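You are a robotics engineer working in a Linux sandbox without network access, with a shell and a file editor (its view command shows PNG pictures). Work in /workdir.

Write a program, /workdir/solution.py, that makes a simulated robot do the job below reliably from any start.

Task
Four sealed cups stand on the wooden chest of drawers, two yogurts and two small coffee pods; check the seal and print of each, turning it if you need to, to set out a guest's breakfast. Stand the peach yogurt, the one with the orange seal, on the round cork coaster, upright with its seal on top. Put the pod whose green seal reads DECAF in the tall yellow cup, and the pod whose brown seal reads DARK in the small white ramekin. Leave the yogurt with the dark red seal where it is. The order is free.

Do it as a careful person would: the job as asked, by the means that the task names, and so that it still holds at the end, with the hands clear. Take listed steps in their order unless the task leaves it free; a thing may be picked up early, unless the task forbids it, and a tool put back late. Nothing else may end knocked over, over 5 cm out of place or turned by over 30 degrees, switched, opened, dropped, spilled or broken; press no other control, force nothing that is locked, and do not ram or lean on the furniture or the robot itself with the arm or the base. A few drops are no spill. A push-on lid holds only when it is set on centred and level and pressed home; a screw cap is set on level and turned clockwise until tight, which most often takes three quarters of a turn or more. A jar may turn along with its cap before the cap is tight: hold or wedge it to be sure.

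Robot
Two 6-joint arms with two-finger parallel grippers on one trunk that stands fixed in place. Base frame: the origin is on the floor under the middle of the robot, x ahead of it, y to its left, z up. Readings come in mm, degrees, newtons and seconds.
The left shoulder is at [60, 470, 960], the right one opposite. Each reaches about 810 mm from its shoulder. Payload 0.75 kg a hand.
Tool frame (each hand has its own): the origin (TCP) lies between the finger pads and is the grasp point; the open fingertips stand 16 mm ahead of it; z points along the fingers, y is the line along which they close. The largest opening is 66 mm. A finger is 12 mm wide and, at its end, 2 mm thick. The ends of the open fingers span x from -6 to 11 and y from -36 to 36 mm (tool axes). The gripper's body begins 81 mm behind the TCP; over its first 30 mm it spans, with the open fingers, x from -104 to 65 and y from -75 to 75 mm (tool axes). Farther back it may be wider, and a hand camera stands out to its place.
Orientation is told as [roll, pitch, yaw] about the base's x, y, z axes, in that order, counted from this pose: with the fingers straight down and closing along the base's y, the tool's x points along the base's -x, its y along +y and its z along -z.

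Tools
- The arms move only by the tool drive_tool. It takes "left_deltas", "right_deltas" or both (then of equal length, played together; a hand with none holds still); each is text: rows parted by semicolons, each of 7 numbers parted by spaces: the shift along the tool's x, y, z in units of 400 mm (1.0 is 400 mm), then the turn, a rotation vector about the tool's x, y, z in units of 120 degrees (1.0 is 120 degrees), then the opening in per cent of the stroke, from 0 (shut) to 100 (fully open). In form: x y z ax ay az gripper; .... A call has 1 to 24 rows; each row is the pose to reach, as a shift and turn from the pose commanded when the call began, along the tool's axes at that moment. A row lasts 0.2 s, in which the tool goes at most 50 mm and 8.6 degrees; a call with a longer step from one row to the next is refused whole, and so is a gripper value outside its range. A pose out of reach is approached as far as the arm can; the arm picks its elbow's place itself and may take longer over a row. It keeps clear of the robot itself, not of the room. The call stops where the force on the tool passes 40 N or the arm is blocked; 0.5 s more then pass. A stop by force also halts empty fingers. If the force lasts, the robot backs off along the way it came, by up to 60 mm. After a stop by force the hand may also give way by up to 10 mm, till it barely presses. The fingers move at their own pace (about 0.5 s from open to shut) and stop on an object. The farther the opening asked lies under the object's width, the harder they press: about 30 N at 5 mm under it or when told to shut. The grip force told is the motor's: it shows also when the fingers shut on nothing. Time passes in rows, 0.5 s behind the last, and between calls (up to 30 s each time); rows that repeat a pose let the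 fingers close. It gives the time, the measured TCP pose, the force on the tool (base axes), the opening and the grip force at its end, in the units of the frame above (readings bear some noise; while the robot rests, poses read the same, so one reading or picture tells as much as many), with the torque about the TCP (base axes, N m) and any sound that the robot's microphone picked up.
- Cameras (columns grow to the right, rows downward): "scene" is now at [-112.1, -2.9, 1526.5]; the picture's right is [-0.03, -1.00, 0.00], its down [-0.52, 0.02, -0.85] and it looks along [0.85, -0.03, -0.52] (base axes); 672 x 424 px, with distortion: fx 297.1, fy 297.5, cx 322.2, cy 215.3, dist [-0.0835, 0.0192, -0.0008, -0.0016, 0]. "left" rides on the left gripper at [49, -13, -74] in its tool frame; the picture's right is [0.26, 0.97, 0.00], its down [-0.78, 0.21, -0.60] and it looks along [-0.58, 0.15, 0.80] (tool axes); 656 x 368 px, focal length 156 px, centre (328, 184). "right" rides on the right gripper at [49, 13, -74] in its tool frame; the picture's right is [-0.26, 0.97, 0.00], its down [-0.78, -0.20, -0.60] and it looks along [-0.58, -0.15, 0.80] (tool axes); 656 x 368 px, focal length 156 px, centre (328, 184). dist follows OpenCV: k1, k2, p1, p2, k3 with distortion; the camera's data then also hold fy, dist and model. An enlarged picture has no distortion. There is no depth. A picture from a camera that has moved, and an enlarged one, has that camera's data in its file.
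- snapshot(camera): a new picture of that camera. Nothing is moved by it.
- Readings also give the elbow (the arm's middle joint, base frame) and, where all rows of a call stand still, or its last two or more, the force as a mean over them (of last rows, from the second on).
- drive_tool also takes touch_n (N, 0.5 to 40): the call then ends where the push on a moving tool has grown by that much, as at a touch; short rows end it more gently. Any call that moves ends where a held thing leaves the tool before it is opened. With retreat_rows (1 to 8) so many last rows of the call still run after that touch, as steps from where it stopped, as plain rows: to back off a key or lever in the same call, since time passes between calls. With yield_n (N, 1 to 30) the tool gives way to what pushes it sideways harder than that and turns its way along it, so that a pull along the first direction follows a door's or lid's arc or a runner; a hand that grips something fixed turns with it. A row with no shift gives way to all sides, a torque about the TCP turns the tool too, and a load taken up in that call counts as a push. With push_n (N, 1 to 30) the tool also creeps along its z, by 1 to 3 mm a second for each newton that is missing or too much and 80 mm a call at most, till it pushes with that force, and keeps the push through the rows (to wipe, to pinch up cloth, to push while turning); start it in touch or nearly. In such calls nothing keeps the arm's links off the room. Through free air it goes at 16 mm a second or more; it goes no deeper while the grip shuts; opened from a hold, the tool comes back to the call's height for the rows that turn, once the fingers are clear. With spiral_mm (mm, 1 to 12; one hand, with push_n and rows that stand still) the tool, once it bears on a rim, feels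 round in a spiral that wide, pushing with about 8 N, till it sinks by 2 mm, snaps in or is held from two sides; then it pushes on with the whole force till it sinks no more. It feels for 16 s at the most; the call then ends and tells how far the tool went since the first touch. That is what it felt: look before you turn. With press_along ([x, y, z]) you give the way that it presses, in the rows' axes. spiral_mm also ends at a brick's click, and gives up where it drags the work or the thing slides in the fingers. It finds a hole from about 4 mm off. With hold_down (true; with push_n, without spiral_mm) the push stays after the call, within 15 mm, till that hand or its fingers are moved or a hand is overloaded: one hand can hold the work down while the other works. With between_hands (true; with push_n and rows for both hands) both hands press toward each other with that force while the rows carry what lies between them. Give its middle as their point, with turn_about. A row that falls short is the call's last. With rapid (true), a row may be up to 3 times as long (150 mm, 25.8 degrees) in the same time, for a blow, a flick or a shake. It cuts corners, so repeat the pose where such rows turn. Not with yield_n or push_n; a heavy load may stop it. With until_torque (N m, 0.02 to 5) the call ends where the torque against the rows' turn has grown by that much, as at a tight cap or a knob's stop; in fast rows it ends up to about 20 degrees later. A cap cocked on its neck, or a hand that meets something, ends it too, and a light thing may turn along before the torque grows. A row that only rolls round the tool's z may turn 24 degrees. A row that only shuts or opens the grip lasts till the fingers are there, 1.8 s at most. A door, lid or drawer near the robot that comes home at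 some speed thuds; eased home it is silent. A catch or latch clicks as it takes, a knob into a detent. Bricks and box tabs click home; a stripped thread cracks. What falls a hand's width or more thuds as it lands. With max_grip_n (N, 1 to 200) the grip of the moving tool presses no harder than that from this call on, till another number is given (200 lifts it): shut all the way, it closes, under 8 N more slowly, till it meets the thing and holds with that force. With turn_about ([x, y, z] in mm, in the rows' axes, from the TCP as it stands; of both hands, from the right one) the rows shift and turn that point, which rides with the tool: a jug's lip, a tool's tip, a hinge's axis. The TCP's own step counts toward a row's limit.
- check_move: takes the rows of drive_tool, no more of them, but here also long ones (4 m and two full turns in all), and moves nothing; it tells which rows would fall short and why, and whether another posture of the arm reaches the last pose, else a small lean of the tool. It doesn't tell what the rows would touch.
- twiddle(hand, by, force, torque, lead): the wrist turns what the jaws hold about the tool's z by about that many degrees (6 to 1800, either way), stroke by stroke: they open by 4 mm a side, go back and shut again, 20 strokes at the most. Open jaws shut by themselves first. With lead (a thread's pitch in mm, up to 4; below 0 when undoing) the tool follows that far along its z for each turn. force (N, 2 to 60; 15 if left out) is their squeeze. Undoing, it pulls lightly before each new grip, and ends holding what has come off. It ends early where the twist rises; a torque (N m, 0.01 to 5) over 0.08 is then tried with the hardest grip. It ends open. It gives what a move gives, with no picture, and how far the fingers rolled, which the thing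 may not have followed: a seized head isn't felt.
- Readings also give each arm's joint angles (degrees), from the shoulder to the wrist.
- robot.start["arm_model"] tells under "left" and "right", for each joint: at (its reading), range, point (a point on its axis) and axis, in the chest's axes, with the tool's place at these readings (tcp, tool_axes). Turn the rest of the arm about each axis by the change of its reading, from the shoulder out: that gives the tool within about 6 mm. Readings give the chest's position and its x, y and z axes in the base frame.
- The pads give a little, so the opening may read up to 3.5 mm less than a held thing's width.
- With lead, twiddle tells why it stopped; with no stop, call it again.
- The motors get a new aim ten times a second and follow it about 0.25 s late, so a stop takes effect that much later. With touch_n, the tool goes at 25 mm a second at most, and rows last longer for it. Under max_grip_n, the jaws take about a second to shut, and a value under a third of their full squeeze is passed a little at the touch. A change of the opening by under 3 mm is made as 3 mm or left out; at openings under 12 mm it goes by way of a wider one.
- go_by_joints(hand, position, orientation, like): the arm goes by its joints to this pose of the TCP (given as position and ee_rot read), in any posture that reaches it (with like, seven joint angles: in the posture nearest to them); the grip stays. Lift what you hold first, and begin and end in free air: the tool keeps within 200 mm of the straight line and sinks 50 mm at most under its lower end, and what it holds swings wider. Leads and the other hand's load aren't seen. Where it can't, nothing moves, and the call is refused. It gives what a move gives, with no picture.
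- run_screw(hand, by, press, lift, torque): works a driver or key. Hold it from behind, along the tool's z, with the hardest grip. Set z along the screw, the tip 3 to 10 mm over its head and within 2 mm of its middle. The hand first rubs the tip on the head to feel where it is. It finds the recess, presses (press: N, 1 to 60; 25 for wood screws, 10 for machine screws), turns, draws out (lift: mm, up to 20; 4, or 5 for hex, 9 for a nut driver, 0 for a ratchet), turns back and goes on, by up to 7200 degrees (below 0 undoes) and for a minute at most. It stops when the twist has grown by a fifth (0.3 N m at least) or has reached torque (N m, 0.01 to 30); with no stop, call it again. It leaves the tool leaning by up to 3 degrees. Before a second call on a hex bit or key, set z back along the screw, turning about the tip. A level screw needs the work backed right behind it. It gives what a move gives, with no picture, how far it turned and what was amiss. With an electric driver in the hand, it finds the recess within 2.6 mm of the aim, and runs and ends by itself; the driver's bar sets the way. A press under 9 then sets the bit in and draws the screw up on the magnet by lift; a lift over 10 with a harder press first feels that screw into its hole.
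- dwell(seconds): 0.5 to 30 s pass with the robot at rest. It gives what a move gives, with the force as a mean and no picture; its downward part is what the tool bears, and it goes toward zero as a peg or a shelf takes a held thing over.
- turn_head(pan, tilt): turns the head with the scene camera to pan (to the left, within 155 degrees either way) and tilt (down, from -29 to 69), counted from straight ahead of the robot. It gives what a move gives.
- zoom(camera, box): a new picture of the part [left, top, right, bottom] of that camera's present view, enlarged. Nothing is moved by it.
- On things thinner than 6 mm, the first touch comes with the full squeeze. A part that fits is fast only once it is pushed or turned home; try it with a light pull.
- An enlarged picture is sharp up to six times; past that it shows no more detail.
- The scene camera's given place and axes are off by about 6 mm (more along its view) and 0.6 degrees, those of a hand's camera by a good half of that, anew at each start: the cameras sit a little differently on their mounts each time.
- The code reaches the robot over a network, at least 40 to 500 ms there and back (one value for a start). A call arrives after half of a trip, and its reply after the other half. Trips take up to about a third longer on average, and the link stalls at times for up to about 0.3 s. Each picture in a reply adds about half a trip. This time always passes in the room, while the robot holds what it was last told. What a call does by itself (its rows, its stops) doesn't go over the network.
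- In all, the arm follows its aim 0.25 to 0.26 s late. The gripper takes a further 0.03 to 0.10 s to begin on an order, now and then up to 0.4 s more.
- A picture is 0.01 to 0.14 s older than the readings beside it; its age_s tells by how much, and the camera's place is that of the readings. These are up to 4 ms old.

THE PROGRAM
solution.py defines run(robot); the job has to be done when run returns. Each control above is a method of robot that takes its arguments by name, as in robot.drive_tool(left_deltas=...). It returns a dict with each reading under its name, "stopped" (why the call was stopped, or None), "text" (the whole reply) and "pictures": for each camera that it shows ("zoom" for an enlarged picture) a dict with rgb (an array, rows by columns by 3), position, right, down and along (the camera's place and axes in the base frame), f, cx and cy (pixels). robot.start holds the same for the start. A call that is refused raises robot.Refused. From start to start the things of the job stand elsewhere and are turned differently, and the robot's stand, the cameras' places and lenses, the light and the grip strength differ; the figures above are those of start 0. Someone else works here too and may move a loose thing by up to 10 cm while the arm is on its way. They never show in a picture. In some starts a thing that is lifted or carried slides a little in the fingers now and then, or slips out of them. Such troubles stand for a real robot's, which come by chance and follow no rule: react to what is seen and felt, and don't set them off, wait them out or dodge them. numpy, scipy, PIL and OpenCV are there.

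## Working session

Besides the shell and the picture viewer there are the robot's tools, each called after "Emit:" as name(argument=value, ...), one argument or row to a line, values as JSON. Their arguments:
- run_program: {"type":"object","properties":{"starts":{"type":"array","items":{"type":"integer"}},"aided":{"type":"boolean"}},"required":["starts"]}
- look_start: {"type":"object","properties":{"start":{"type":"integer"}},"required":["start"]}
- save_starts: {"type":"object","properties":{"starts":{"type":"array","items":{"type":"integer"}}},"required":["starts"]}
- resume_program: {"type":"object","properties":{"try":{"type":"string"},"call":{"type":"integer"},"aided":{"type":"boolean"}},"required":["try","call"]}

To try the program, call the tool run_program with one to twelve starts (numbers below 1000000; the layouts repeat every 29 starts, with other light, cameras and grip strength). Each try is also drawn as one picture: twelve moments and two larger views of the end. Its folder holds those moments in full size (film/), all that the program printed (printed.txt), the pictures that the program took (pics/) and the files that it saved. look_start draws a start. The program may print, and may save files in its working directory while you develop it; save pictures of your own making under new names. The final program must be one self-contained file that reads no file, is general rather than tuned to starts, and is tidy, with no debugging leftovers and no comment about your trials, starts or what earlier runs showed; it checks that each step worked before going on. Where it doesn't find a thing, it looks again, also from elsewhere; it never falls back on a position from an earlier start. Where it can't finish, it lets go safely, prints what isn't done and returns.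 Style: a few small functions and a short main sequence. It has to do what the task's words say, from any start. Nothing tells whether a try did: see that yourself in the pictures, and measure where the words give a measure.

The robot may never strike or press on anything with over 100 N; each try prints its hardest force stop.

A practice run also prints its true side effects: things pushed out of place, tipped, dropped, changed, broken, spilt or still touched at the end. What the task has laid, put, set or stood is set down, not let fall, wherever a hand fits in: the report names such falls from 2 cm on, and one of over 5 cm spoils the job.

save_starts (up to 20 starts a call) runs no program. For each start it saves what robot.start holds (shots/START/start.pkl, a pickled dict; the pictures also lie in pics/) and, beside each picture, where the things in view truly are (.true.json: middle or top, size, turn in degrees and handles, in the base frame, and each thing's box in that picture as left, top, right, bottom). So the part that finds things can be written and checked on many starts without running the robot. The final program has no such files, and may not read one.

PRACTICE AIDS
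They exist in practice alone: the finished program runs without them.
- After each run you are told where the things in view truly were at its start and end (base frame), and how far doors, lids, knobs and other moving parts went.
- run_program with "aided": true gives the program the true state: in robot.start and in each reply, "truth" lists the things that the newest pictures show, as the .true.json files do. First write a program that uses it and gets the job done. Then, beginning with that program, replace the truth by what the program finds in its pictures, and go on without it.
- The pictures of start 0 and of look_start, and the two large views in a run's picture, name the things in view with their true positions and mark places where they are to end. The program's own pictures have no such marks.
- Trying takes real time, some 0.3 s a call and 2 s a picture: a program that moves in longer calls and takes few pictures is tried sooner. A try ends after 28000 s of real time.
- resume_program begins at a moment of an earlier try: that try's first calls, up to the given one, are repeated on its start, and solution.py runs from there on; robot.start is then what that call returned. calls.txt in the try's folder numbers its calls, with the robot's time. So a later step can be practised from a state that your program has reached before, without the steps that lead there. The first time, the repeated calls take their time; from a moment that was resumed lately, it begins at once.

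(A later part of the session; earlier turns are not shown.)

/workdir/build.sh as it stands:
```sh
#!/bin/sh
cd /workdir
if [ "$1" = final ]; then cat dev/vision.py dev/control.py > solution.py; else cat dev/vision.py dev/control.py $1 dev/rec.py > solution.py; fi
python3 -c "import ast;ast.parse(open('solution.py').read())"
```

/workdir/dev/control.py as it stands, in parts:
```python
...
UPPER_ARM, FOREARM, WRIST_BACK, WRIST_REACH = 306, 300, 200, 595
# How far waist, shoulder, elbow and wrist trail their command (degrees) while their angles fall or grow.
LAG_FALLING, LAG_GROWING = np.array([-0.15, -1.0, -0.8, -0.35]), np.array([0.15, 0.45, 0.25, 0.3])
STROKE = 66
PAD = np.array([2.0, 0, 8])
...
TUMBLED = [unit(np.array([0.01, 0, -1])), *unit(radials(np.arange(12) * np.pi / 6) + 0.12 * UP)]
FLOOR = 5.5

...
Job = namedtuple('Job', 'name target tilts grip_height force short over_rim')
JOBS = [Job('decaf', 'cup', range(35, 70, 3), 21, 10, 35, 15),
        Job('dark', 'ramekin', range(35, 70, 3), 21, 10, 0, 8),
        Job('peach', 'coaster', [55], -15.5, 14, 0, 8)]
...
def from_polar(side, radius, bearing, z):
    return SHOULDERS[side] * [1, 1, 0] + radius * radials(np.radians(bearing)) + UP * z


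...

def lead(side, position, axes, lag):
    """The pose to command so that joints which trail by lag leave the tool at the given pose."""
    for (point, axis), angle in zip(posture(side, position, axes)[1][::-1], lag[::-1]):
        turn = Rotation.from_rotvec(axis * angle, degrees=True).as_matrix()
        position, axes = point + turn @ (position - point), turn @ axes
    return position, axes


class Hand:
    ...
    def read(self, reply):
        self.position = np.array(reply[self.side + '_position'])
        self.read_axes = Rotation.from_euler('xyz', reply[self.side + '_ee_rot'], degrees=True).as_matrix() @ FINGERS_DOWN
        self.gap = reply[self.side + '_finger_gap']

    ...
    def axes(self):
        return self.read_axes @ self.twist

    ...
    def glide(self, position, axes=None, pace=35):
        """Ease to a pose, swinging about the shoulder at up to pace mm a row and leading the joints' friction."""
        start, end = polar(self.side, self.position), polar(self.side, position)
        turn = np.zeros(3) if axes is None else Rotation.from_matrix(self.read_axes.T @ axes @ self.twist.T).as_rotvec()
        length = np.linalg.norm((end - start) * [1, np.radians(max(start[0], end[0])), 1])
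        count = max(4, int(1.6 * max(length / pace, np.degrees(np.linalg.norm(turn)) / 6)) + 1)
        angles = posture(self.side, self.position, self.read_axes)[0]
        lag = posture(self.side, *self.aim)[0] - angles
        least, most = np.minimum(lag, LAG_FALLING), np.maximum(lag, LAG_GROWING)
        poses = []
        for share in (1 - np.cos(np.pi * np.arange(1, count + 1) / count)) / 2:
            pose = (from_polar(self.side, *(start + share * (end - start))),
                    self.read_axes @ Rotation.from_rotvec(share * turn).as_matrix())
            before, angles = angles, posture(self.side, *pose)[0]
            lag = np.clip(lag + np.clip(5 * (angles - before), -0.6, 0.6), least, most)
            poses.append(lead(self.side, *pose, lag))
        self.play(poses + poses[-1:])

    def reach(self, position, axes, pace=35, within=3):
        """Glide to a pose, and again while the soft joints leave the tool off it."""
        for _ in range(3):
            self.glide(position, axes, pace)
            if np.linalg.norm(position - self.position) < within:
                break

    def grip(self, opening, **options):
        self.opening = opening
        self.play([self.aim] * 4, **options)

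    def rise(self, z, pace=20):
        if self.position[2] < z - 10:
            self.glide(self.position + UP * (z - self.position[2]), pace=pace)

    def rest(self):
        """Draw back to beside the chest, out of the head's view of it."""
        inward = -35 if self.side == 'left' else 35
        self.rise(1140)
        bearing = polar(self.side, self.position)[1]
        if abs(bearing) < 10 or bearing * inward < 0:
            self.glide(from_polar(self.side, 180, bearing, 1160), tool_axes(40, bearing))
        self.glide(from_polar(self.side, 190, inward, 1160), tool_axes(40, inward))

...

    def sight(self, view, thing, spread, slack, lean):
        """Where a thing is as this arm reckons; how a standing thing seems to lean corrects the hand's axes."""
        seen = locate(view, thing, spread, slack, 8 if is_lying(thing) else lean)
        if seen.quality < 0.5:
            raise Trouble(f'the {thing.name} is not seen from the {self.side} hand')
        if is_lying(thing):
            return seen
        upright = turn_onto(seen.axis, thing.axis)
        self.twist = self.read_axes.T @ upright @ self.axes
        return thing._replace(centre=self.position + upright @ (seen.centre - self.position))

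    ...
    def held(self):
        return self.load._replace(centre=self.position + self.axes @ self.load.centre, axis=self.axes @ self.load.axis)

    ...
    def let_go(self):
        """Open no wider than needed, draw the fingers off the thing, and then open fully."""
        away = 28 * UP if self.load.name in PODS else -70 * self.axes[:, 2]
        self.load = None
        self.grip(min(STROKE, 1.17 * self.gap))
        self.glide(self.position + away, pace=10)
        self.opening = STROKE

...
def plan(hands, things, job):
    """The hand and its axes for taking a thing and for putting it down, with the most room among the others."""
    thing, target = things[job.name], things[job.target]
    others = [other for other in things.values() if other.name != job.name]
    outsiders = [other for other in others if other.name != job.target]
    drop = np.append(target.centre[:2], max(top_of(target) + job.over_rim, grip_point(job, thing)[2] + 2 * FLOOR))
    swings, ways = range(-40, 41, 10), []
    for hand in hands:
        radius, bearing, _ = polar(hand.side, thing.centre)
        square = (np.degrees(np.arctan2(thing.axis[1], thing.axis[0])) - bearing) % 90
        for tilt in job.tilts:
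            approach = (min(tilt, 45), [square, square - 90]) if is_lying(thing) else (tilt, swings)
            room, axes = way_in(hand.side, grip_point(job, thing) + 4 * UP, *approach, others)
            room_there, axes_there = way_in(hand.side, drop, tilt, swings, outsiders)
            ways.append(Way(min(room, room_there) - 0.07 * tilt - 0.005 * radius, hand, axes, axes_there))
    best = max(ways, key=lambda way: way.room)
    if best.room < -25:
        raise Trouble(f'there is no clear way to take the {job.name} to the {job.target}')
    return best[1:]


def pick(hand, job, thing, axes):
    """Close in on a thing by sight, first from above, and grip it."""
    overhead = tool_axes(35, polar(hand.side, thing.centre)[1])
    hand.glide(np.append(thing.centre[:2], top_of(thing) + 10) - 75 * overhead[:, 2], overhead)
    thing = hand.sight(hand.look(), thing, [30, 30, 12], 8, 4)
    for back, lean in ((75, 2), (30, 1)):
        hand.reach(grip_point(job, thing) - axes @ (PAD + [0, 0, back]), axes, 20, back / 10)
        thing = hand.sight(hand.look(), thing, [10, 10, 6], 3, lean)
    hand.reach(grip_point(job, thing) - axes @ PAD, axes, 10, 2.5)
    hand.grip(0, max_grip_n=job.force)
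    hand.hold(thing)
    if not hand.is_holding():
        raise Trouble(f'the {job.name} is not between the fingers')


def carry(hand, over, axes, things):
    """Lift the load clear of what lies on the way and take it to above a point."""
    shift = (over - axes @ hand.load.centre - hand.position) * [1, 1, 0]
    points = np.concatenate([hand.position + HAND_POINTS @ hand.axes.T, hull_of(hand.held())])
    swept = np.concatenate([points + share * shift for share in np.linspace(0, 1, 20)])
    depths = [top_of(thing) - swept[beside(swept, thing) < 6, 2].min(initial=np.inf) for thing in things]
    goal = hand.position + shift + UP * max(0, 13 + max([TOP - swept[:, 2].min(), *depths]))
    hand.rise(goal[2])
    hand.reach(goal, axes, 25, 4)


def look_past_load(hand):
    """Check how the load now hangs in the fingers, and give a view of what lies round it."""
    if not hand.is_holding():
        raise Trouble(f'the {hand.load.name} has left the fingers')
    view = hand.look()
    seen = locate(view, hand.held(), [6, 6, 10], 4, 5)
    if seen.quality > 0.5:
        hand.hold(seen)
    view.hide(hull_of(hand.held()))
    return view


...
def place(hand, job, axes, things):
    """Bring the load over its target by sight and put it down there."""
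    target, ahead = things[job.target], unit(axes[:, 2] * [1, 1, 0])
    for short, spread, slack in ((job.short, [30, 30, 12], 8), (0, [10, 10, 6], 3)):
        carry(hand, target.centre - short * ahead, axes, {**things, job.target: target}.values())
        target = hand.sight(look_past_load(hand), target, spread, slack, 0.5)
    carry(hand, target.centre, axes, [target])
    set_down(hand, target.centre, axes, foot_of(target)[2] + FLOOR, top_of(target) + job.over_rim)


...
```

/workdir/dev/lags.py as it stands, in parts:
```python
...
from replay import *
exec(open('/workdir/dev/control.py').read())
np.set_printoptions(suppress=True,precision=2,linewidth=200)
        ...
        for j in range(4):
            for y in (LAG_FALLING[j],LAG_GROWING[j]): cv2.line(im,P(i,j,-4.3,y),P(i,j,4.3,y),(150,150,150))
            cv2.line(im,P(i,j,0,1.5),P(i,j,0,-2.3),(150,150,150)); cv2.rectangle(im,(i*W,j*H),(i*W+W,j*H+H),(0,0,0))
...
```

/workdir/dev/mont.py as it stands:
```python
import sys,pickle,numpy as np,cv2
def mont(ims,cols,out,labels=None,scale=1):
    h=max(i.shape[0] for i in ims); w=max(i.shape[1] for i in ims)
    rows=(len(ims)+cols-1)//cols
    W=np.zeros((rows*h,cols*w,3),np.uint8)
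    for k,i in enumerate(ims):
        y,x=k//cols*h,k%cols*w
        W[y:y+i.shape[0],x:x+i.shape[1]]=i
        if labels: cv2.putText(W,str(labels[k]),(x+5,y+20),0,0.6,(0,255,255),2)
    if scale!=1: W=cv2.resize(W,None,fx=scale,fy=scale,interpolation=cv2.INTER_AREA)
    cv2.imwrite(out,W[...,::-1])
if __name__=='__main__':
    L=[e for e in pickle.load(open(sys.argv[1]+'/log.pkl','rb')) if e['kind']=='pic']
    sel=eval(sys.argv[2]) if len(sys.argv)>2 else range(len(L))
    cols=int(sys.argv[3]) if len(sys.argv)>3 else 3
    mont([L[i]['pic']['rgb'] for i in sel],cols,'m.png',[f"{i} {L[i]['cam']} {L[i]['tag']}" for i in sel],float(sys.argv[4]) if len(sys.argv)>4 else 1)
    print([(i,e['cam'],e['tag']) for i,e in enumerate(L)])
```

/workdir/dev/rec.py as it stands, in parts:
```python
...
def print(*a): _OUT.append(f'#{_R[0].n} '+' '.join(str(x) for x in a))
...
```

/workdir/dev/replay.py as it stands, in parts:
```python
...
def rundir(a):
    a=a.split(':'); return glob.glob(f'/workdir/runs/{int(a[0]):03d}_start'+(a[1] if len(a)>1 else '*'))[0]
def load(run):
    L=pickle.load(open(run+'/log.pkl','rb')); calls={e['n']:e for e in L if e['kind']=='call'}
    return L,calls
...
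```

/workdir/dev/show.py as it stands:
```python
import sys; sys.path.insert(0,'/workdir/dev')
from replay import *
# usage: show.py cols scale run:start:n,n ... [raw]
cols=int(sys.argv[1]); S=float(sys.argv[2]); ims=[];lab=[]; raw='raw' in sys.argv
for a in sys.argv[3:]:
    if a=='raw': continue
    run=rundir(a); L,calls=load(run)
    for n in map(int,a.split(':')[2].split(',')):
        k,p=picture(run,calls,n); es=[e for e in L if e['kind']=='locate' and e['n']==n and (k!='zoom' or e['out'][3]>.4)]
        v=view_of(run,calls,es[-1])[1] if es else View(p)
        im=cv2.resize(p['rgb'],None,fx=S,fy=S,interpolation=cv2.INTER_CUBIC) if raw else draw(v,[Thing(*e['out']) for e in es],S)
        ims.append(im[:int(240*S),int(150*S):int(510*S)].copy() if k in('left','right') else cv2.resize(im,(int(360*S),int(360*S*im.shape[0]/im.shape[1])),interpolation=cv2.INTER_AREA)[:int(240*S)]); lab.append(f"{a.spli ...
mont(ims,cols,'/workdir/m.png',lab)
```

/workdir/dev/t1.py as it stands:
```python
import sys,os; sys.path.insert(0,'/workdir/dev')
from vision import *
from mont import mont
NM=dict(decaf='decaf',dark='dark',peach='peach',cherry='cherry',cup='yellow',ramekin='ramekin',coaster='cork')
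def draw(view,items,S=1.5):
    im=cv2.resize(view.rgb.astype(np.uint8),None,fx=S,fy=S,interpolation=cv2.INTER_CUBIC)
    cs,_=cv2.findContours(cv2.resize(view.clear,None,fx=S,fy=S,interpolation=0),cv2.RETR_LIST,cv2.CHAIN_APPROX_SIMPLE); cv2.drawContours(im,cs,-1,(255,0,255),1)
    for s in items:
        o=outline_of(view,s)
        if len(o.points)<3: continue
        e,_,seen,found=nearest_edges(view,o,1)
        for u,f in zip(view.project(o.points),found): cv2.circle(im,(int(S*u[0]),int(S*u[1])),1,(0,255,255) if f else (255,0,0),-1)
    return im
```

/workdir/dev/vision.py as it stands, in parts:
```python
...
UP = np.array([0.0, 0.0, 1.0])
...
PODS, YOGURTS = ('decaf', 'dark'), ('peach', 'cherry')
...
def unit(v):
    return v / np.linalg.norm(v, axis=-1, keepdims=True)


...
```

```bash
cd /workdir && sed -n '/^#118 /,/^#123 /p;/^#155 /,/^#161 /p' runs/010_start18/out.txt | cut -c1-110; for s in 6 2; do awk '/PLAN peach/{f=1} f' runs/010_start$s/out.txt | sed -n '/grip 0/,/SURVEY/p' | cut -c1-110; done; python3 - <<'E'
import sys; sys.path.insert(0,'dev')
from replay import *
for a in ('10:18','10:6','10:4'):
    L,calls=load(rundir(a)); print(a,[(n,c['r']['left_gripper_force']) for n,c in calls.items() if c['name']=='drive_tool' and 50<c['r']['left_finger_gap']<62 and c['r']['left_gripper_force']>1][:14])
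E
```

```text
#118   grip 0 gap 56.4
#119         T peach [361.0, -21.0, 1040.0] 1
#119      glide l [ 359.  -20. 1032.] miss [ 0.1 -0.5 12.1] gap 56.4
#120         T peach [369.0, 148.0, 1043.0] 2
#120         T cork [370.0, 183.0, 1004.0] 1
#120      glide l [ 370.  144. 1032.] miss [ 0.9 -0.8 -4.7] gap 59.7
#121         T peach [372.0, 149.0, 1039.0] 2
#121      glide l [ 370.  144. 1032.] miss [-2.9 -2.2 -1.4] gap 59.7
#122   held peach [ 374.5  145.  1033.6] moved [ -1.2   4.2 -13.9] lean 3.5 q 0.89
#122   see coaster [404.8 183.5 990.5] moved [31.8 44.8 -7.1] lean 0.1 q 0.47
#122 TROUBLE sight the coaster is not seen from the left hand
#123         T peach [374.0, 150.0, 1045.0] 3
#155   grip 0 gap 56.8
#156         T peach [357.0, -13.0, 1040.0] 1
#156      glide l [ 356.  -13. 1034.] miss [-0.5 -0.3 11.4] gap 56.8
#157         T peach [368.0, 186.0, 1056.0] 1
#157      glide l [ 369.  182. 1034.] miss [ 1.  -1.8 -4.2] gap 56.8
#158         T peach [371.0, 187.0, 1049.0] 0
#158      glide l [ 369.  182. 1034.] miss [-1.6 -2.7  2.5] gap 56.8
#159         T peach [371.0, 185.0, 1051.0] 1
#159      glide l [ 369.  182. 1034.] miss [-1.5 -1.1  0.7] gap 56.8
#160   held peach [ 373.1  181.5 1045.2] moved [-0.8  2.  -0.1] lean 0.1 q 0.93
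#160   see coaster [373.3 178.1 997.9] moved [ 0.8 -0.4  0.3] lean 0.4 q 0.93
#160       twist [ 1.1 -2.8 -1. ] [373.  178.  997.9]
#161         T peach [372.0, 182.0, 1050.0] 1
#80   grip 0 gap 56.8
#81         T peach [363.0, 81.0, 1049.0] 1
#81      glide l [ 366.   94. 1040.] miss [0.6 1.1 3.3] gap 56.7
#82         T peach [376.0, 182.0, 1053.0] 0
#82      glide l [ 379.  193. 1040.] miss [ 0.5  0.1 -3.9] gap 56.7
#83   held peach [ 382.9  188.7 1056.3] moved [0.7 0.9 0.2] lean 1.5 q 0.79
#83   see coaster [ 380.2  183.3 1006.7] moved [-2.6 -4.7  3. ] lean 0.3 q 0.73
#83       twist [-6.3 -1.3  5.1] [ 380.1  183.2 1006.7]
#84         T peach [372.0, 176.0, 1055.0] 0
#84      glide l [ 375.  188. 1044.] miss [ 1.4  0.5 -1.3] gap 56.7
#85   held peach [ 378.4  182.7 1057.4] moved [-0.2  0.  -0.3] lean 0.8 q 0.77
#85   see coaster [ 378.7  184.1 1006.7] moved [-1.3  0.9  0. ] lean 0.2 q 0.74
#85       twist [-6.3 -1.1  5. ] [ 378.6  184.1 1006.7]
#86      glide l [ 374.  189. 1045.] miss [-1.3  0.6 -0.8] gap 56.7
#87         T peach [373.0, 179.0, 1040.0] 0
#87      glide l [ 374.  189. 1031.] miss [-1.6 -2.2  0.2] gap 56.7
#88   grip 66 gap 66.0
#89      glide l [ 333.  229. 1070.] miss [-0.3 -0.4  0.1] gap 66.0
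#90      glide l [ 333.  229. 1140.] miss [ 0.1 -1.2 -1.5] gap 66.0
#91      glide l [ 216.  361. 1160.] miss [ 3.  -2.2 -3.7] gap 66.0
#95 SURVEY dark(397,-19)0.83 peac(386,187)0.88 cher(509,-92)0.93 cup(551,72)0.68 rame(389,-18)0.97 coas(376,18
#74   grip 0 gap 56.9
#75         T peach [378.0, 91.0, 1047.0] 2
#75      glide l [ 386.  108. 1035.] miss [-1.5  0.2  6.3] gap 56.5
#76         T peach [372.0, 222.0, 1056.0] 3
#76      glide l [ 375.  227. 1035.] miss [ 0.5 -2.  -3.3] gap 56.9
#77   held peach [ 378.5  225.6 1049.3] moved [-0.1  0.4  0.6] lean 1.0 q 0.82
#77   see coaster [368.1 214.9 999.2] moved [-11.   -8.4   3. ] lean 0.3 q 0.77
#77       twist [-1.2 -2.9  0.6] [368.  215.1 999.1]
#78         T peach [361.0, 211.0, 1056.0] 3
#78      glide l [ 364.  219. 1038.] miss [ 0.3 -0.8  0.6] gap 56.9
#79   held peach [ 367.8  215.7 1048.8] moved [ 0.1 -0.1  0.2] lean 0.8 q 0.82
#79   see coaster [369.4 215.1 996.1] moved [ 1.4  0.1 -3. ] lean 0.6 q 0.90
#79       twist [-1.5 -2.8  1. ] [369.6 215.5 996.1]
#80      glide l [ 365.  219. 1037.] miss [ 0.7 -0.8  0. ] gap 56.9
#81         T peach [365.0, 213.0, 1040.0] 2
#81      glide l [ 365.  219. 1020.] miss [-1.8 -1.8 -1.7] gap 56.9
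#82         T cork [363.0, 209.0, 1003.0] 0
#82      glide l [ 365.  219. 1020.] miss [-1.3 -0.3 -1.3] gap 56.9
#83   grip 66 gap 65.9
#84         T peach [363.0, 212.0, 1039.0] 1
#84      glide l [ 324.  258. 1058.] miss [ 0.4 -0.7  0.5] gap 65.9
#85      glide l [ 323.  259. 1140.] miss [ 1.4 -0.2 -2.2] gap 65.9
#86      glide l [ 216.  361. 1160.] miss [ 0.8 -3.  -2.8] gap 65.9
#90 SURVEY dark(363,-61)0.84 peac(361,200)0.89 cher(490,-108)0.73 cup(492,63)0.79 rame(354,-62)1.00 coas(355,1
10:18 [(79, 11.5), (80, 12.6), (81, 13.1), (83, 12.3), (84, 13.5), (85, 13.0), (86, 13.1), (91, 12.7), (92, 13.1), (93, 12.8), (94, 12.9), (95, 12.5), (118, 12.4), (119, 11.7)]
10:6 [(80, 13.0), (81, 12.1), (82, 12.6), (84, 11.7), (86, 12.4), (87, 12.3)]
10:4 [(82, 11.9), (83, 11.6), (84, 12.2), (86, 11.7), (88, 12.9), (89, 12.4)]
```

```bash
cd /workdir && python3 dev/show.py 4 1.15 10:18:77,82,122,160 10:4:12,14,22,85
```

```text
(no output)
```

View /workdir/m.png

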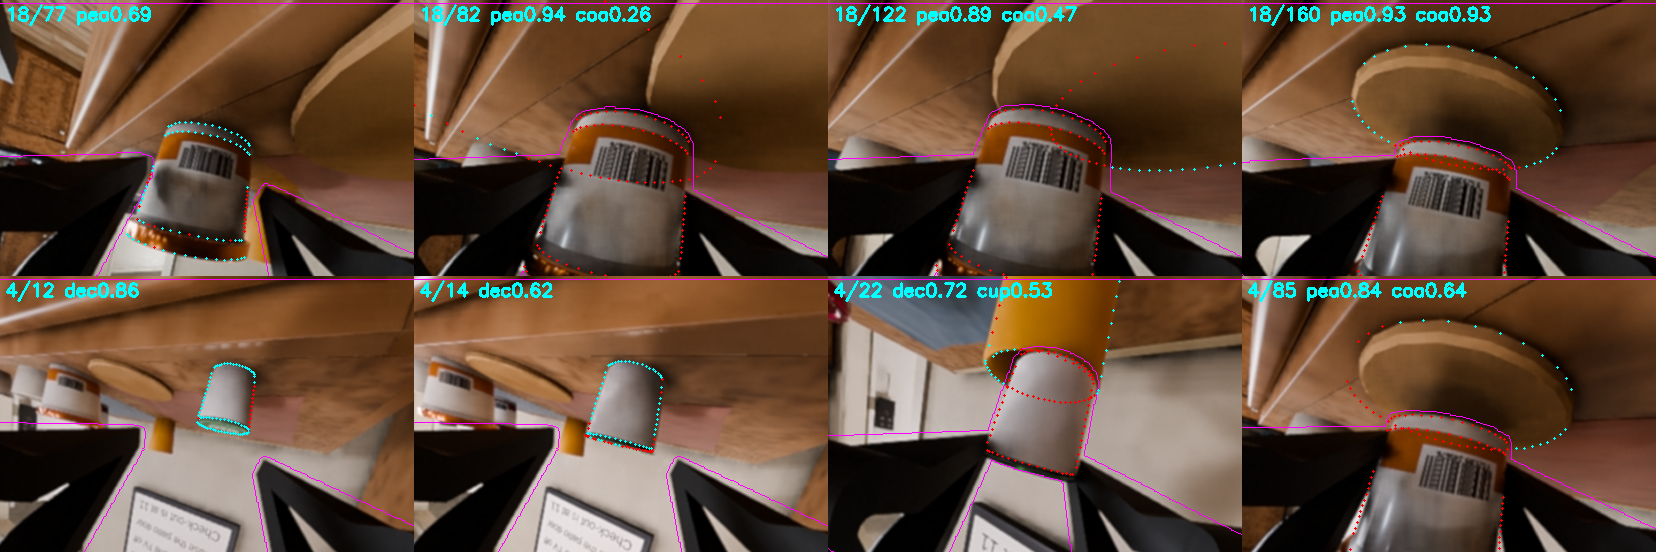

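```bash
cd /workdir && cat > dev/quals.sh <<'E'
#!/bin/sh
for d in "$@"; do echo "$(basename $d): $(grep -E '^#[0-9]+ +(see|held) ' $d/out.txt | awk '{printf "%s%s%s ", ($2=="held"?"h":""), substr($3,1,3), substr($NF,2)}')"; done
E
chmod +x dev/quals.sh; dev/quals.sh runs/010*
python3 - <<'E'
c=open('dev/control.py').read()
def rep(a,b):
    global c
    assert c.count(a)==1,(a,c.count(a)); c=c.replace(a,b)
rep('''# How far waist, shoulder, elbow and wrist trail their command (degrees) while their angles fall or grow.
LAG_FALLING, LAG_GROWING = np.array([-0.15, -1.0, -0.8, -0.35]), np.array([0.15, 0.45, 0.25, 0.3])
''','')
rep('''def lead(side,''','''def lag_limits(radius):
    """How far waist, shoulder, elbow and wrist trail their command (degrees) while their angles fall and grow."""
    return np.array([[-0.15, -max(0.5, (radius - 170) / 180), -0.8, -0.35], [0.15, 0.35, 0.25, 0.2]])


def lead(side,''')
rep('''        least, most = np.minimum(lag, LAG_FALLING), np.maximum(lag, LAG_GROWING)
''','''        excess = lag - np.clip(lag, *lag_limits(start[0]))
        excess = np.array([np.minimum(excess, 0), np.maximum(excess, 0)])
''')
rep('''            pose = (from_polar(self.side, *(start + share * (end - start))),
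                    self.read_axes @ Rotation.from_rotvec(share * turn).as_matrix())
''','''            spot = start + share * (end - start)
            pose = from_polar(self.side, *spot), self.read_axes @ Rotation.from_rotvec(share * turn).as_matrix()
''')
rep("np.clip(5 * (angles - before), -0.6, 0.6), least, most)","np.clip(5 * (angles - before), -0.9, 0.9), *(lag_limits(spot[0]) + excess))")
rep('''    def rise(self, z, pace=20):
        if self.position[2] < z - 10:
            self.glide(self.position + UP * (z - self.position[2]), pace=pace)
''','''    def rise(self, z, within):
        if self.position[2] < z - within:
            self.reach(np.append(self.position[:2], z), self.axes, 18, within)
''')
rep("self.rise(1140)","self.rise(1140, 12)")
rep("hand.rise(goal[2])\n    hand.reach(goal, axes, 25, 4)","hand.rise(goal[2], 6)\n    hand.reach(goal, axes, 25, within)")
rep("def carry(hand, over, axes, things):","def carry(hand, over, axes, things, within=7):")
rep("    carry(hand, target.centre, axes, [target])","    carry(hand, target.centre, axes, [target], 5)")
rep("max(0, 13 + max(","max(0, CLEARANCE + max(")
rep("FLOOR = 5.5","FLOOR, CLEARANCE = 5.5, 27")
rep("range(35, 70, 3), 21, 10, 35, 15)","range(35, 70, 3), 7, 10, 35, 15)")
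rep("range(35, 70, 3), 21, 10, 0, 8)","range(35, 70, 3), 7, 10, 0, 7)")
rep("else (tilt, swings)","else (min(tilt, 55), swings)")
rep('''    for back, lean in ((75, 2), (30, 1)):''','''    for back, spread, slack, lean in ((75, [20, 20, 10], 5, 2), (30, [12, 12, 6], 3, 1)):''')
rep("thing, [10, 10, 6], 3, lean)","thing, spread, slack, lean)")
rep("hand.held(), [6, 6, 10], 4, 5)","hand.held(), [6, 6, 16], 4, 5)")
rep("((job.short, [30, 30, 12], 8), (0, [10, 10, 6], 3))","((job.short, [30, 30, 6], 5), (0, [12, 12, 4], 3))")
rep('''        away = 28 * UP if self.load.name in PODS else -70 * self.axes[:, 2]
        self.load = None
        self.grip(min(STROKE, 1.17 * self.gap))
        self.glide(self.position + away, pace=10)
''','''        thing, self.load = self.held(), None
        self.grip(min(STROKE, 1.18 * self.gap))
        if thing.name in PODS:
            self.glide(self.position + 35 * UP, pace=10)
        else:
            if self.position[2] > thing.centre[2]:
                self.glide(np.append(self.position[:2], thing.centre[2] - 7), pace=8)
            self.glide(self.position + 18 * UP - 60 * unit(self.axes[:, 2] * [1, 1, 0]), pace=10)
''')
rep("seen.quality < 0.5:\n            raise","seen.quality < 0.48:\n            raise")
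open('dev/control.py','w').write(c)
E
sed -i 's/for y in (LAG_FALLING\[j\],LAG_GROWING\[j\])/for y in lag_limits(450)[:,j]/' dev/lags.py; ./build.sh
```

```text
010_start18: dec.95 dec.78 dec.75 hdec.78 cup.55 hdec.75 cup.72 dar.80 dar.88 dar.82 hdar.72 ram.91 hdar.71 ram.83 pea.78 pea.73 pea.69 hpea.94 coa.26 pea.77 pea.79 pea.83 hpea.89 coa.47 pea.77 pea.82 pea.72 hpea.93 coa.93 hpea.88 coa.97 
010_start2: dec.99 dec.99 dec.96 hdec.74 cup.84 hdec.76 cup.79 dar.93 dar.97 dar.90 hdar.80 ram.91 hdar.79 ram.91 pea.80 pea.80 pea.82 hpea.82 coa.77 hpea.82 coa.90 
010_start3: dec.99 dec.98 dec.98 hdec.80 cup.77 hdec.78 cup.71 dar.97 dar.98 dar.95 hdar.82 ram.92 hdar.85 ram.89 pea.88 pea.85 pea.81 hpea.78 coa.88 hpea.76 coa.91 
010_start4: dec.96 dec.86 dec.62 hdec.72 cup.53 hdec.59 cup.78 dar.97 dar.96 dar.89 hdar.76 ram.89 hdar.80 ram.89 pea.80 pea.79 pea.77 hpea.84 coa.64 hpea.81 coa.66 
010_start5: dec.97 dec.96 dec.95 hdec.70 cup.88 hdec.70 cup.94 dar.97 dar.96 dar.88 hdar.78 ram.89 hdar.77 ram.91 pea.84 pea.78 pea.79 hpea.81 coa.93 hpea.78 coa.93 
010_start6: dec.98 dec.90 dec.90 hdec.80 cup.85 hdec.77 cup.87 dar.88 dar.90 dar.85 hdar.76 ram.81 hdar.77 ram.85 pea.86 pea.87 pea.75 hpea.79 coa.73 hpea.77 coa.74 
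```

Emit:
run_program(
  starts=[18,4,7,8],
  aided=true,
)

```text
start 18: the program ran to its end; ended at 839 s after 202 calls; force stops 3, the hardest at 40 N; side effects: none; picture: runs/011_start18/film.png
truly, at the start (base frame, mm): peach yogurt cup middle [360.0, -20.0, 1033.0], turned 90.0 degrees; cork coaster middle [373.0, 80.0, 1004.0], turned 90.0 degrees; decaf coffee pod middle [341.0, 188.0, 1021.0], turned 112.0 degrees; yellow child cup middle [510.0, -54.0, 1043.0], turned 102.0 degrees; dark coffee pod middle [341.0, -206.0, 1021.0], turned 111.0 degrees; ramekin middle [370.0, -120.0, 1021.0], turned 90.0 degrees; pantry right door middle [305.0, 666.0, 1044.0], turned to 0.0 degrees (shut 0.0, open 100.0); cherry yogurt cup middle [500.0, -200.0, 1033.0], turned 90.0 degrees; blue napkin middle [528.0, -211.0, 1000.0], its own corners [[389.0, -69.0, 1001.0], [386.0, -340.0, 1001.0], [659.0, -348.0, 1002.0], [662.0, -77.0, 1002.0]], 100% lying open
truly, at the end (base frame, mm): peach yogurt cup middle [375.0, 78.0, 1040.0], turned 99.0 degrees; cork coaster middle [372.0, 79.0, 1004.0], turned 90.0 degrees; yellow child cup middle [500.0, -57.0, 1043.0], turned 121.0 degrees; dark coffee pod middle [373.0, -121.0, 1026.0], turned 116.0 degrees; ramekin middle [371.0, -120.0, 1021.0], turned 90.0 degrees; pantry right door middle [305.0, 666.0, 1044.0], turned to 0.0 degrees (shut 0.0, open 100.0); cherry yogurt cup middle [500.0, -200.0, 1033.0], turned 90.0 degrees; blue napkin middle [528.0, -211.0, 1000.0], its own corners [[389.0, -69.0, 1001.0], [386.0, -340.0, 1001.0], [659.0, -348.0, 1002.0], [662.0, -77.0, 1002.0]], 100% lying open; orange napkin middle [528.0, 129.0, 1001.0], its own corners [[389.0, 270.0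, 1001.0], [386.0, 0.0, 1001.0], [659.0, -8.0, 1001.0], [662.0, 263.0, 1001.0]], 100% lying open
truly, parts that move: pantry right door turns from 0 (shut) to 100 (open) degrees: 0 at the start, 0 to 0 on the way, 0 at the end; linen chest top drawer slides from 0 (shut) to 280 (open) mm: 0 at the start, 0 to 0 on the way, 0 at the end; linen chest second drawer slides from 0 (shut) to 280 (open) mm: -0 at the start, -0 to -0 on the way, -0 at the end
#27 TROUBLE glide the left arm was stopped: stopped in row 3 (left hand): the force on the tool passed its limit at 40 N (the readings are from after the stop);
#30 TROUBLE glide the left arm was stopped: stopped in row 4 (left hand): the force on the tool passed its limit at 40 N (the readings are from after the stop);
#32 TROUBLE glide the left arm was stopped: stopped in row 4 (left hand): the force on the tool passed its limit at 40 N (the readings are from after the stop);
#41 NOTE hand view
#43 TROUBLE sight the decaf is not seen from the right hand
#53 NOTE hand view
#55 TROUBLE sight the decaf is not seen from the right hand
#65 NOTE hand view
#67 TROUBLE sight the decaf is not seen from the right hand
#77 NOTE hand view
#79 TROUBLE sight the decaf is not seen from the right hand
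#155 NOTE hand view
#158 NOTE hand view
#158 TROUBLE search_further the decaf is not found
#165 NOTE hand view
#168 NOTE hand view
#168 TROUBLE search_further the decaf is not found
#175 NOTE hand view
#178 NOTE hand view
#178 TROUBLE search_further the decaf is not found
#185 NOTE hand view
#188 NOTE hand view
#188 TROUBLE search_further the decaf is not found
#195 NOTE hand view
#198 NOTE hand view
#198 TROUBLE search_further the decaf is not found
#202 Not done: decaf to cup; the decaf is not found.

start 4: the program ran to its end; ended at 179 s after 93 calls; force stops 0; side effects: none; picture: runs/011_start4/film.png
truly, at the start (base frame, mm): peach yogurt cup middle [360.0, 80.0, 1033.0], turned 90.0 degrees; cork coaster middle [373.0, 180.0, 1004.0], turned 90.0 degrees; decaf coffee pod middle [355.0, 316.0, 1021.0], turned -112.0 degrees; yellow child cup middle [599.0, 43.0, 1043.0], turned -28.0 degrees; dark coffee pod middle [349.0, -160.0, 1021.0], turned -88.0 degrees; ramekin middle [370.0, -20.0, 1021.0], turned 90.0 degrees; orange napkin middle [528.0, 229.0, 1001.0], its own corners [[389.0, 370.0, 1001.0], [386.0, 100.0, 1001.0], [659.0, 92.0, 1001.0], [662.0, 363.0, 1001.0]], 100% lying open; pantry right door middle [305.0, 766.0, 1044.0], turned to 0.0 degrees (shut 0.0, open 100.0); cherry yogurt cup middle [500.0, -100.0, 1033.0], turned 90.0 degrees
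truly, at the end (base frame, mm): peach yogurt cup middle [371.0, 180.0, 1039.0], turned 88.0 degrees; cork coaster middle [372.0, 181.0, 1004.0], turned 90.0 degrees; yellow child cup middle [599.0, 42.0, 1043.0], turned -28.0 degrees; dark coffee pod middle [370.0, -22.0, 1026.0], turned -83.0 degrees; ramekin middle [370.0, -20.0, 1021.0], turned 90.0 degrees; orange napkin middle [528.0, 229.0, 1001.0], its own corners [[389.0, 371.0, 1001.0], [386.0, 100.0, 1001.0], [659.0, 92.0, 1001.0], [662.0, 363.0, 1001.0]], 100% lying open; cherry yogurt cup middle [500.0, -100.0, 1033.0], turned 90.0 degrees; pantry right door middle [305.0, 766.0, 1044.0], turned to 0.0 degrees (shut 0.0, open 100.0); blue napkin middle [528.0, -111.0, 1000.0], its own corners [[389.0, 31.0, 1001.0], [386.0, -240.0, 1001.0], [659.0, -248.0, 1002.0], [662.0, 23.0, 1002.0]], 100% lying open
truly, parts that move: pantry right door turns from 0 (shut) to 100 (open) degrees: 0 at the start, 0 to 0 on the way, 0 at the end; linen chest top drawer slides from 0 (shut) to 280 (open) mm: 0 at the start, 0 to 0 on the way, 0 at the end; linen chest second drawer slides from 0 (shut) to 280 (open) mm: -0 at the start, -0 to -0 on the way, -0 at the end

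start 7: the program ran to its end; ended at 165 s after 94 calls; force stops 0; side effects: none; picture: runs/011_start7/film.png
truly, at the start (base frame, mm): peach yogurt cup middle [360.0, 80.0, 1033.0], turned 90.0 degrees; cork coaster middle [373.0, 180.0, 1004.0], turned 90.0 degrees; decaf coffee pod middle [349.0, 280.0, 1021.0], turned 71.0 degrees; yellow child cup middle [490.0, 40.0, 1043.0], turned 92.0 degrees; dark coffee pod middle [344.0, -128.0, 1021.0], turned -160.0 degrees; ramekin middle [370.0, -20.0, 1021.0], turned 90.0 degrees; orange napkin middle [528.0, 229.0, 1001.0], its own corners [[389.0, 370.0, 1001.0], [386.0, 100.0, 1001.0], [659.0, 92.0, 1001.0], [662.0, 363.0, 1001.0]], 100% lying open; pantry right door middle [305.0, 766.0, 1044.0], turned to 0.0 degrees (shut 0.0, open 100.0); cherry yogurt cup middle [500.0, -100.0, 1033.0], turned 90.0 degrees
truly, at the end (base frame, mm): peach yogurt cup middle [372.0, 183.0, 1039.0], turned 91.0 degrees; cork coaster middle [371.0, 180.0, 1004.0], turned 89.0 degrees; yellow child cup middle [491.0, 39.0, 1043.0], turned 94.0 degrees; dark coffee pod middle [372.0, -22.0, 1026.0], turned -154.0 degrees; ramekin middle [371.0, -21.0, 1021.0], turned 90.0 degrees; orange napkin middle [528.0, 229.0, 1001.0], its own corners [[389.0, 371.0, 1001.0], [385.0, 100.0, 1001.0], [659.0, 92.0, 1001.0], [662.0, 363.0, 1001.0]], 100% lying open; cherry yogurt cup middle [500.0, -100.0, 1033.0], turned 90.0 degrees; pantry right door middle [305.0, 766.0, 1044.0], turned to 0.0 degrees (shut 0.0, open 100.0); blue napkin middle [528.0, -111.0, 1000.0], its own corners [[389.0, 31.0, 1001.0], [386.0, -240.0, 1001.0], [659.0, -248.0, 1002.0], [662.0, 23.0, 1002.0]], 100% lying open
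truly, parts that move: pantry right door turns from 0 (shut) to 100 (open) degrees: 0 at the start, 0 to 0 on the way, 0 at the end; linen chest top drawer slides from 0 (shut) to 280 (open) mm: 0 at the start, 0 to 0 on the way, 0 at the end; linen chest second drawer slides from 0 (shut) to 280 (open) mm: -0 at the start, -0 to -0 on the way, -0 at the end

start 8: the program ran to its end; ended at 169 s after 98 calls; force stops 0; side effects: none; picture: runs/011_start8/film.png
truly, at the start (base frame, mm): peach yogurt cup middle [360.0, 80.0, 1033.0], turned 90.0 degrees; cork coaster middle [373.0, 180.0, 1004.0], turned 90.0 degrees; decaf coffee pod middle [353.0, 280.0, 1021.0], turned -152.0 degrees; yellow child cup middle [576.0, 27.0, 1043.0], turned -131.0 degrees; dark coffee pod middle [347.0, -110.0, 1021.0], turned 113.0 degrees; ramekin middle [370.0, -20.0, 1021.0], turned 90.0 degrees; orange napkin middle [528.0, 229.0, 1001.0], its own corners [[389.0, 370.0, 1001.0], [386.0, 100.0, 1001.0], [659.0, 92.0, 1001.0], [662.0, 363.0, 1001.0]], 100% lying open; pantry right door middle [305.0, 766.0, 1044.0], turned to 0.0 degrees (shut 0.0, open 100.0); cherry yogurt cup middle [500.0, -100.0, 1033.0], turned 90.0 degrees
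truly, at the end (base frame, mm): peach yogurt cup middle [371.0, 180.0, 1039.0], turned 91.0 degrees; cork coaster middle [371.0, 180.0, 1004.0], turned 90.0 degrees; yellow child cup middle [577.0, 26.0, 1043.0], turned -130.0 degrees; dark coffee pod middle [374.0, -17.0, 1026.0], turned 116.0 degrees; ramekin middle [370.0, -20.0, 1021.0], turned 90.0 degrees; orange napkin middle [528.0, 229.0, 1001.0], its own corners [[389.0, 370.0, 1001.0], [386.0, 100.0, 1001.0], [659.0, 92.0, 1001.0], [662.0, 363.0, 1001.0]], 100% lying open; cherry yogurt cup middle [500.0, -100.0, 1033.0], turned 90.0 degrees; pantry right door middle [305.0, 766.0, 1044.0], turned to 0.0 degrees (shut 0.0, open 100.0); blue napkin middle [528.0, -111.0, 1000.0], its own corners [[389.0, 31.0, 1001.0], [386.0, -240.0, 1001.0], [659.0, -248.0, 1002.0], [662.0, 23.0, 1002.0]], 100% lying open
truly, parts that move: pantry right door turns from 0 (shut) to 100 (open) degrees: 0 at the start, 0 to 0 on the way, 0 at the end; linen chest top drawer slides from 0 (shut) to 280 (open) mm: 0 at the start, 0 to 0 on the way, 0 at the end; linen chest second drawer slides from 0 (shut) to 280 (open) mm: -0 at the start, -0 to -0 on the way, -0 at the end
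```

```bash
cd /workdir; sed -n '/PLAN decaf/,/^#44 /p' runs/011_start18/out.txt | cut -c1-260 | grep -v TROUBLE | head -60; for s in 4 7 8; do grep -B3 "grip [45]" runs/011_start$s/out.txt | grep "T d" | tr '\n' ' ' | sed 's/  */ /g'; echo; done;  dev/quals.sh runs/011*
```

```text
#9 PLAN decaf left [[-55.0, -46.0], [-62.0, -50.0]]
#10      glide l [ 311.  208. 1113.] miss [-2.2 -0.2  2.4] gap 66.0
#11   mount [ 47.9 -12.7 -73.5] 1.0
#11   see decaf [ 342.9  195.  1020.2] moved [ 2.  17.8 -0.8] lean 2.2 q 0.98
#11       twist [ 0.9 -1.9 -0.6] [ 343.7  191.7 1021. ]
#12      glide l [ 297.  240. 1077.] miss [-0.9 -0.6  1.1] gap 66.0
#13   see decaf [ 342.4  186.9 1017.9] moved [-1.3 -4.8 -3.1] lean 0.9 q 0.73
#13       twist [ 0.9 -1.  -0.7] [ 341.7  187.5 1016.9]
#14      glide l [ 321.  209. 1047.] miss [-1.3 -1.8  1. ] gap 66.0
#15   see decaf [ 342.2  184.3 1016.3] moved [ 0.5 -3.2 -0.6] lean 1.1 q 0.73
#15       twist [ 0.8  0.1 -0.4] [ 341.9  184.8 1015.6]
#16      glide l [ 338.  189. 1029.] miss [0.8 1.  0.1] gap 66.0
#17   grip 0 gap 40.9
#18         T decaf [340.0, 185.0, 1133.0] 1
#18      glide l [ 339.  186. 1142.] miss [-1.2  0.3  0.4] gap 40.9
#19         T decaf [491.0, -31.0, 1127.0] 8
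#19      glide l [ 486.  -28. 1142.] miss [-2.4  2.2  7.2] gap 40.9
#20         T decaf [490.0, -30.0, 1134.0] 8
#20      glide l [ 486.  -28. 1142.] miss [-1.4  1.   0.6] gap 40.9
#21   held decaf [ 491.3  -32.4 1128.2] moved [-0.  -0.5  0.2] lean 1.4 q 0.55
#21   see cup [ 511.1  -54.4 1036.1] moved [-1.4  3.3 -1.3] lean 0.3 q 0.73
#21       twist [ 0.9 -0.2 -0.6] [ 511.1  -55.  1036.2]
#22         T decaf [511.0, -51.0, 1125.0] 7
#22      glide l [ 507.  -51. 1142.] miss [-1.5 -0.7  9.9] gap 40.9
#23         T decaf [512.0, -52.0, 1137.0] 9
#23      glide l [ 507.  -51. 1142.] miss [-1.9  0.3 -1.6] gap 40.9
#24   held decaf [ 507.1  -46.9 1131. ] moved [-6.   8.3  0.2] lean 4.9 q 0.55
#24   see cup [ 511.4  -54.4 1036.7] moved [0.3 0.6 0.5] lean 0.3 q 0.74
#24       twist [ 1.  -0.4 -0.8] [ 511.3  -55.  1036.7]
#25         T decaf [515.0, -63.0, 1129.0] 7
#25      glide l [ 513.  -60. 1144.] miss [0.2 2.6 7.4] gap 40.9
#26         T decaf [516.0, -62.0, 1136.0] 8
#26      glide l [ 513.  -60. 1144.] miss [-0.   0.9  1.4] gap 40.9
#27 drive_tool STOPPED stopped in row 3 (left hand): the force on the tool passed its limit at 40 N (the readings are from after the stop); the commanded pose is now the measured one ['stops so far: 1, the hardest at 40 N', 'stopped in row 3 (left hand): the f
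#27         T decaf [517.0, -61.0, 1131.0] 8
#28 drive_tool   ['stops so far: 1, the hardest at 40 N']
#28         T decaf [516.0, -60.0, 1147.0] 8
#28      glide l [ 514.  -60. 1144.] miss [  0.6  -1.2 -10.3] gap 40.9
#29 drive_tool   ['stops so far: 1, the hardest at 40 N']
#29         T decaf [517.0, -60.0, 1142.0] 8
#29      glide l [ 514.  -60. 1144.] miss [-0.4 -0.4 -4.8] gap 40.9
#30 drive_tool STOPPED stopped in row 4 (left hand): the force on the tool passed its limit at 40 N (the readings are from after the stop); the commanded pose is now the measured one ['stops so far: 2, the hardest at 40 N', 'stopped in row 4 (left hand): the f
#30         T decaf [514.0, -55.0, 1137.0] 8
#31 drive_tool   ['heard: thud', 'stops so far: 2, the hardest at 40 N']
#31         T decaf [499.0, -55.0, 1026.0] 1
#31         T yellow [500.0, -57.0, 1043.0] 1
#31   grip 66 gap 65.7
#32 drive_tool STOPPED stopped in row 4 (left hand): the force on the tool passed its limit at 40 N (the readings are from after the stop); the commanded pose is now the measured one ['stops so far: 3, the hardest at 40 N', 'stopped in row 4 (left hand): the f
#33 drive_tool   ['stops so far: 3, the hardest at 40 N']
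#34 drive_tool   ['stops so far: 3, the hardest at 40 N']
#34      glide l [ 216.  361. 1160.] miss [-0.6 -1.2  4.4] gap 65.7
#38 SURVEY dark(341,-218)0.93 peac(360,-32)0.74 cher(500,-212)0.86 cup(500,-68)0.84 rame(369,-132)0.93 coas(372,69)1.00
#39 drive_tool   ['stops so far: 3, the hardest at 40 N']
#39      glide l [ 300.  230. 1220.] miss [14.9 10.   1.3] gap 65.7
#41 drive_tool   ['stops so far: 3, the hardest at 40 N']
#41      glide l [ 216.  361. 1160.] miss [ 0.4 -3.6  7.4] gap 65.7
#41 NOTE hand view
#41 SURVEY peac(361,-3)0.67 cup(495,-36)0.64 rame(372,-96)0.49 coas(374,93)1.00 deca(332,-172)0.85AX[ 0.9 -0.   0.3]
#41 PLAN decaf right [[-35.0, 88.0], [-35.0, 42.0]]
#42 drive_tool   ['stops so far: 3, the hardest at 40 N']
#24 T decaf [600.0, 39.0, 1091.0] 10 #25 T decaf [602.0, 42.0, 1026.0] 0 #53 T dark [372.0, -20.0, 1033.0] 0 #54 T dark [369.0, -22.0, 1026.0] 1 
#26 T decaf [487.0, 45.0, 1086.0] 0 #27 T decaf [490.0, 37.0, 1027.0] 1 #53 T dark [372.0, -21.0, 1033.0] 0 #54 T dark [372.0, -22.0, 1026.0] 1 
#26 T decaf [579.0, 28.0, 1027.0] 2 #57 T dark [375.0, -16.0, 1028.0] 0 #58 T dark [374.0, -17.0, 1026.0] 1 
011_start18: dec.98 dec.73 dec.73 hdec.55 cup.73 hdec.55 cup.74 dec.47 dec.39 dec.47 dec.47 dar.84 dar.85 dar.80 hdar.59 ram.87 hdar.64 ram.85 pea.72 pea.74 pea.76 hpea.86 coa.94 hpea.82 coa.91 
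011_start4: dec.93 dec.87 dec.74 hdec.44 cup.81 hdec.42 cup.94 dar.94 dar.93 dar.80 hdar.66 ram.89 hdar.68 ram.89 pea.68 pea.71 pea.74 hpea.81 coa.84 hpea.81 coa.93 
011_start7: dec.95 dec.91 dec.89 hdec.72 cup.85 hdec.67 cup.92 dar.94 dar.86 dar.78 hdar.66 ram.87 hdar.69 ram.81 pea.68 pea.77 pea.91 hpea.81 coa.92 hpea.86 coa.86 
011_start8: dec.96 dec.76 dec.78 hdec.69 cup.88 hdec.58 cup.00 dar.84 dar.80 dar.73 hdar.51 ram.87 hdar.59 ram.87 pea.82 pea.81 pea.85 hpea.84 coa.96 hpea.83 coa.97 
```

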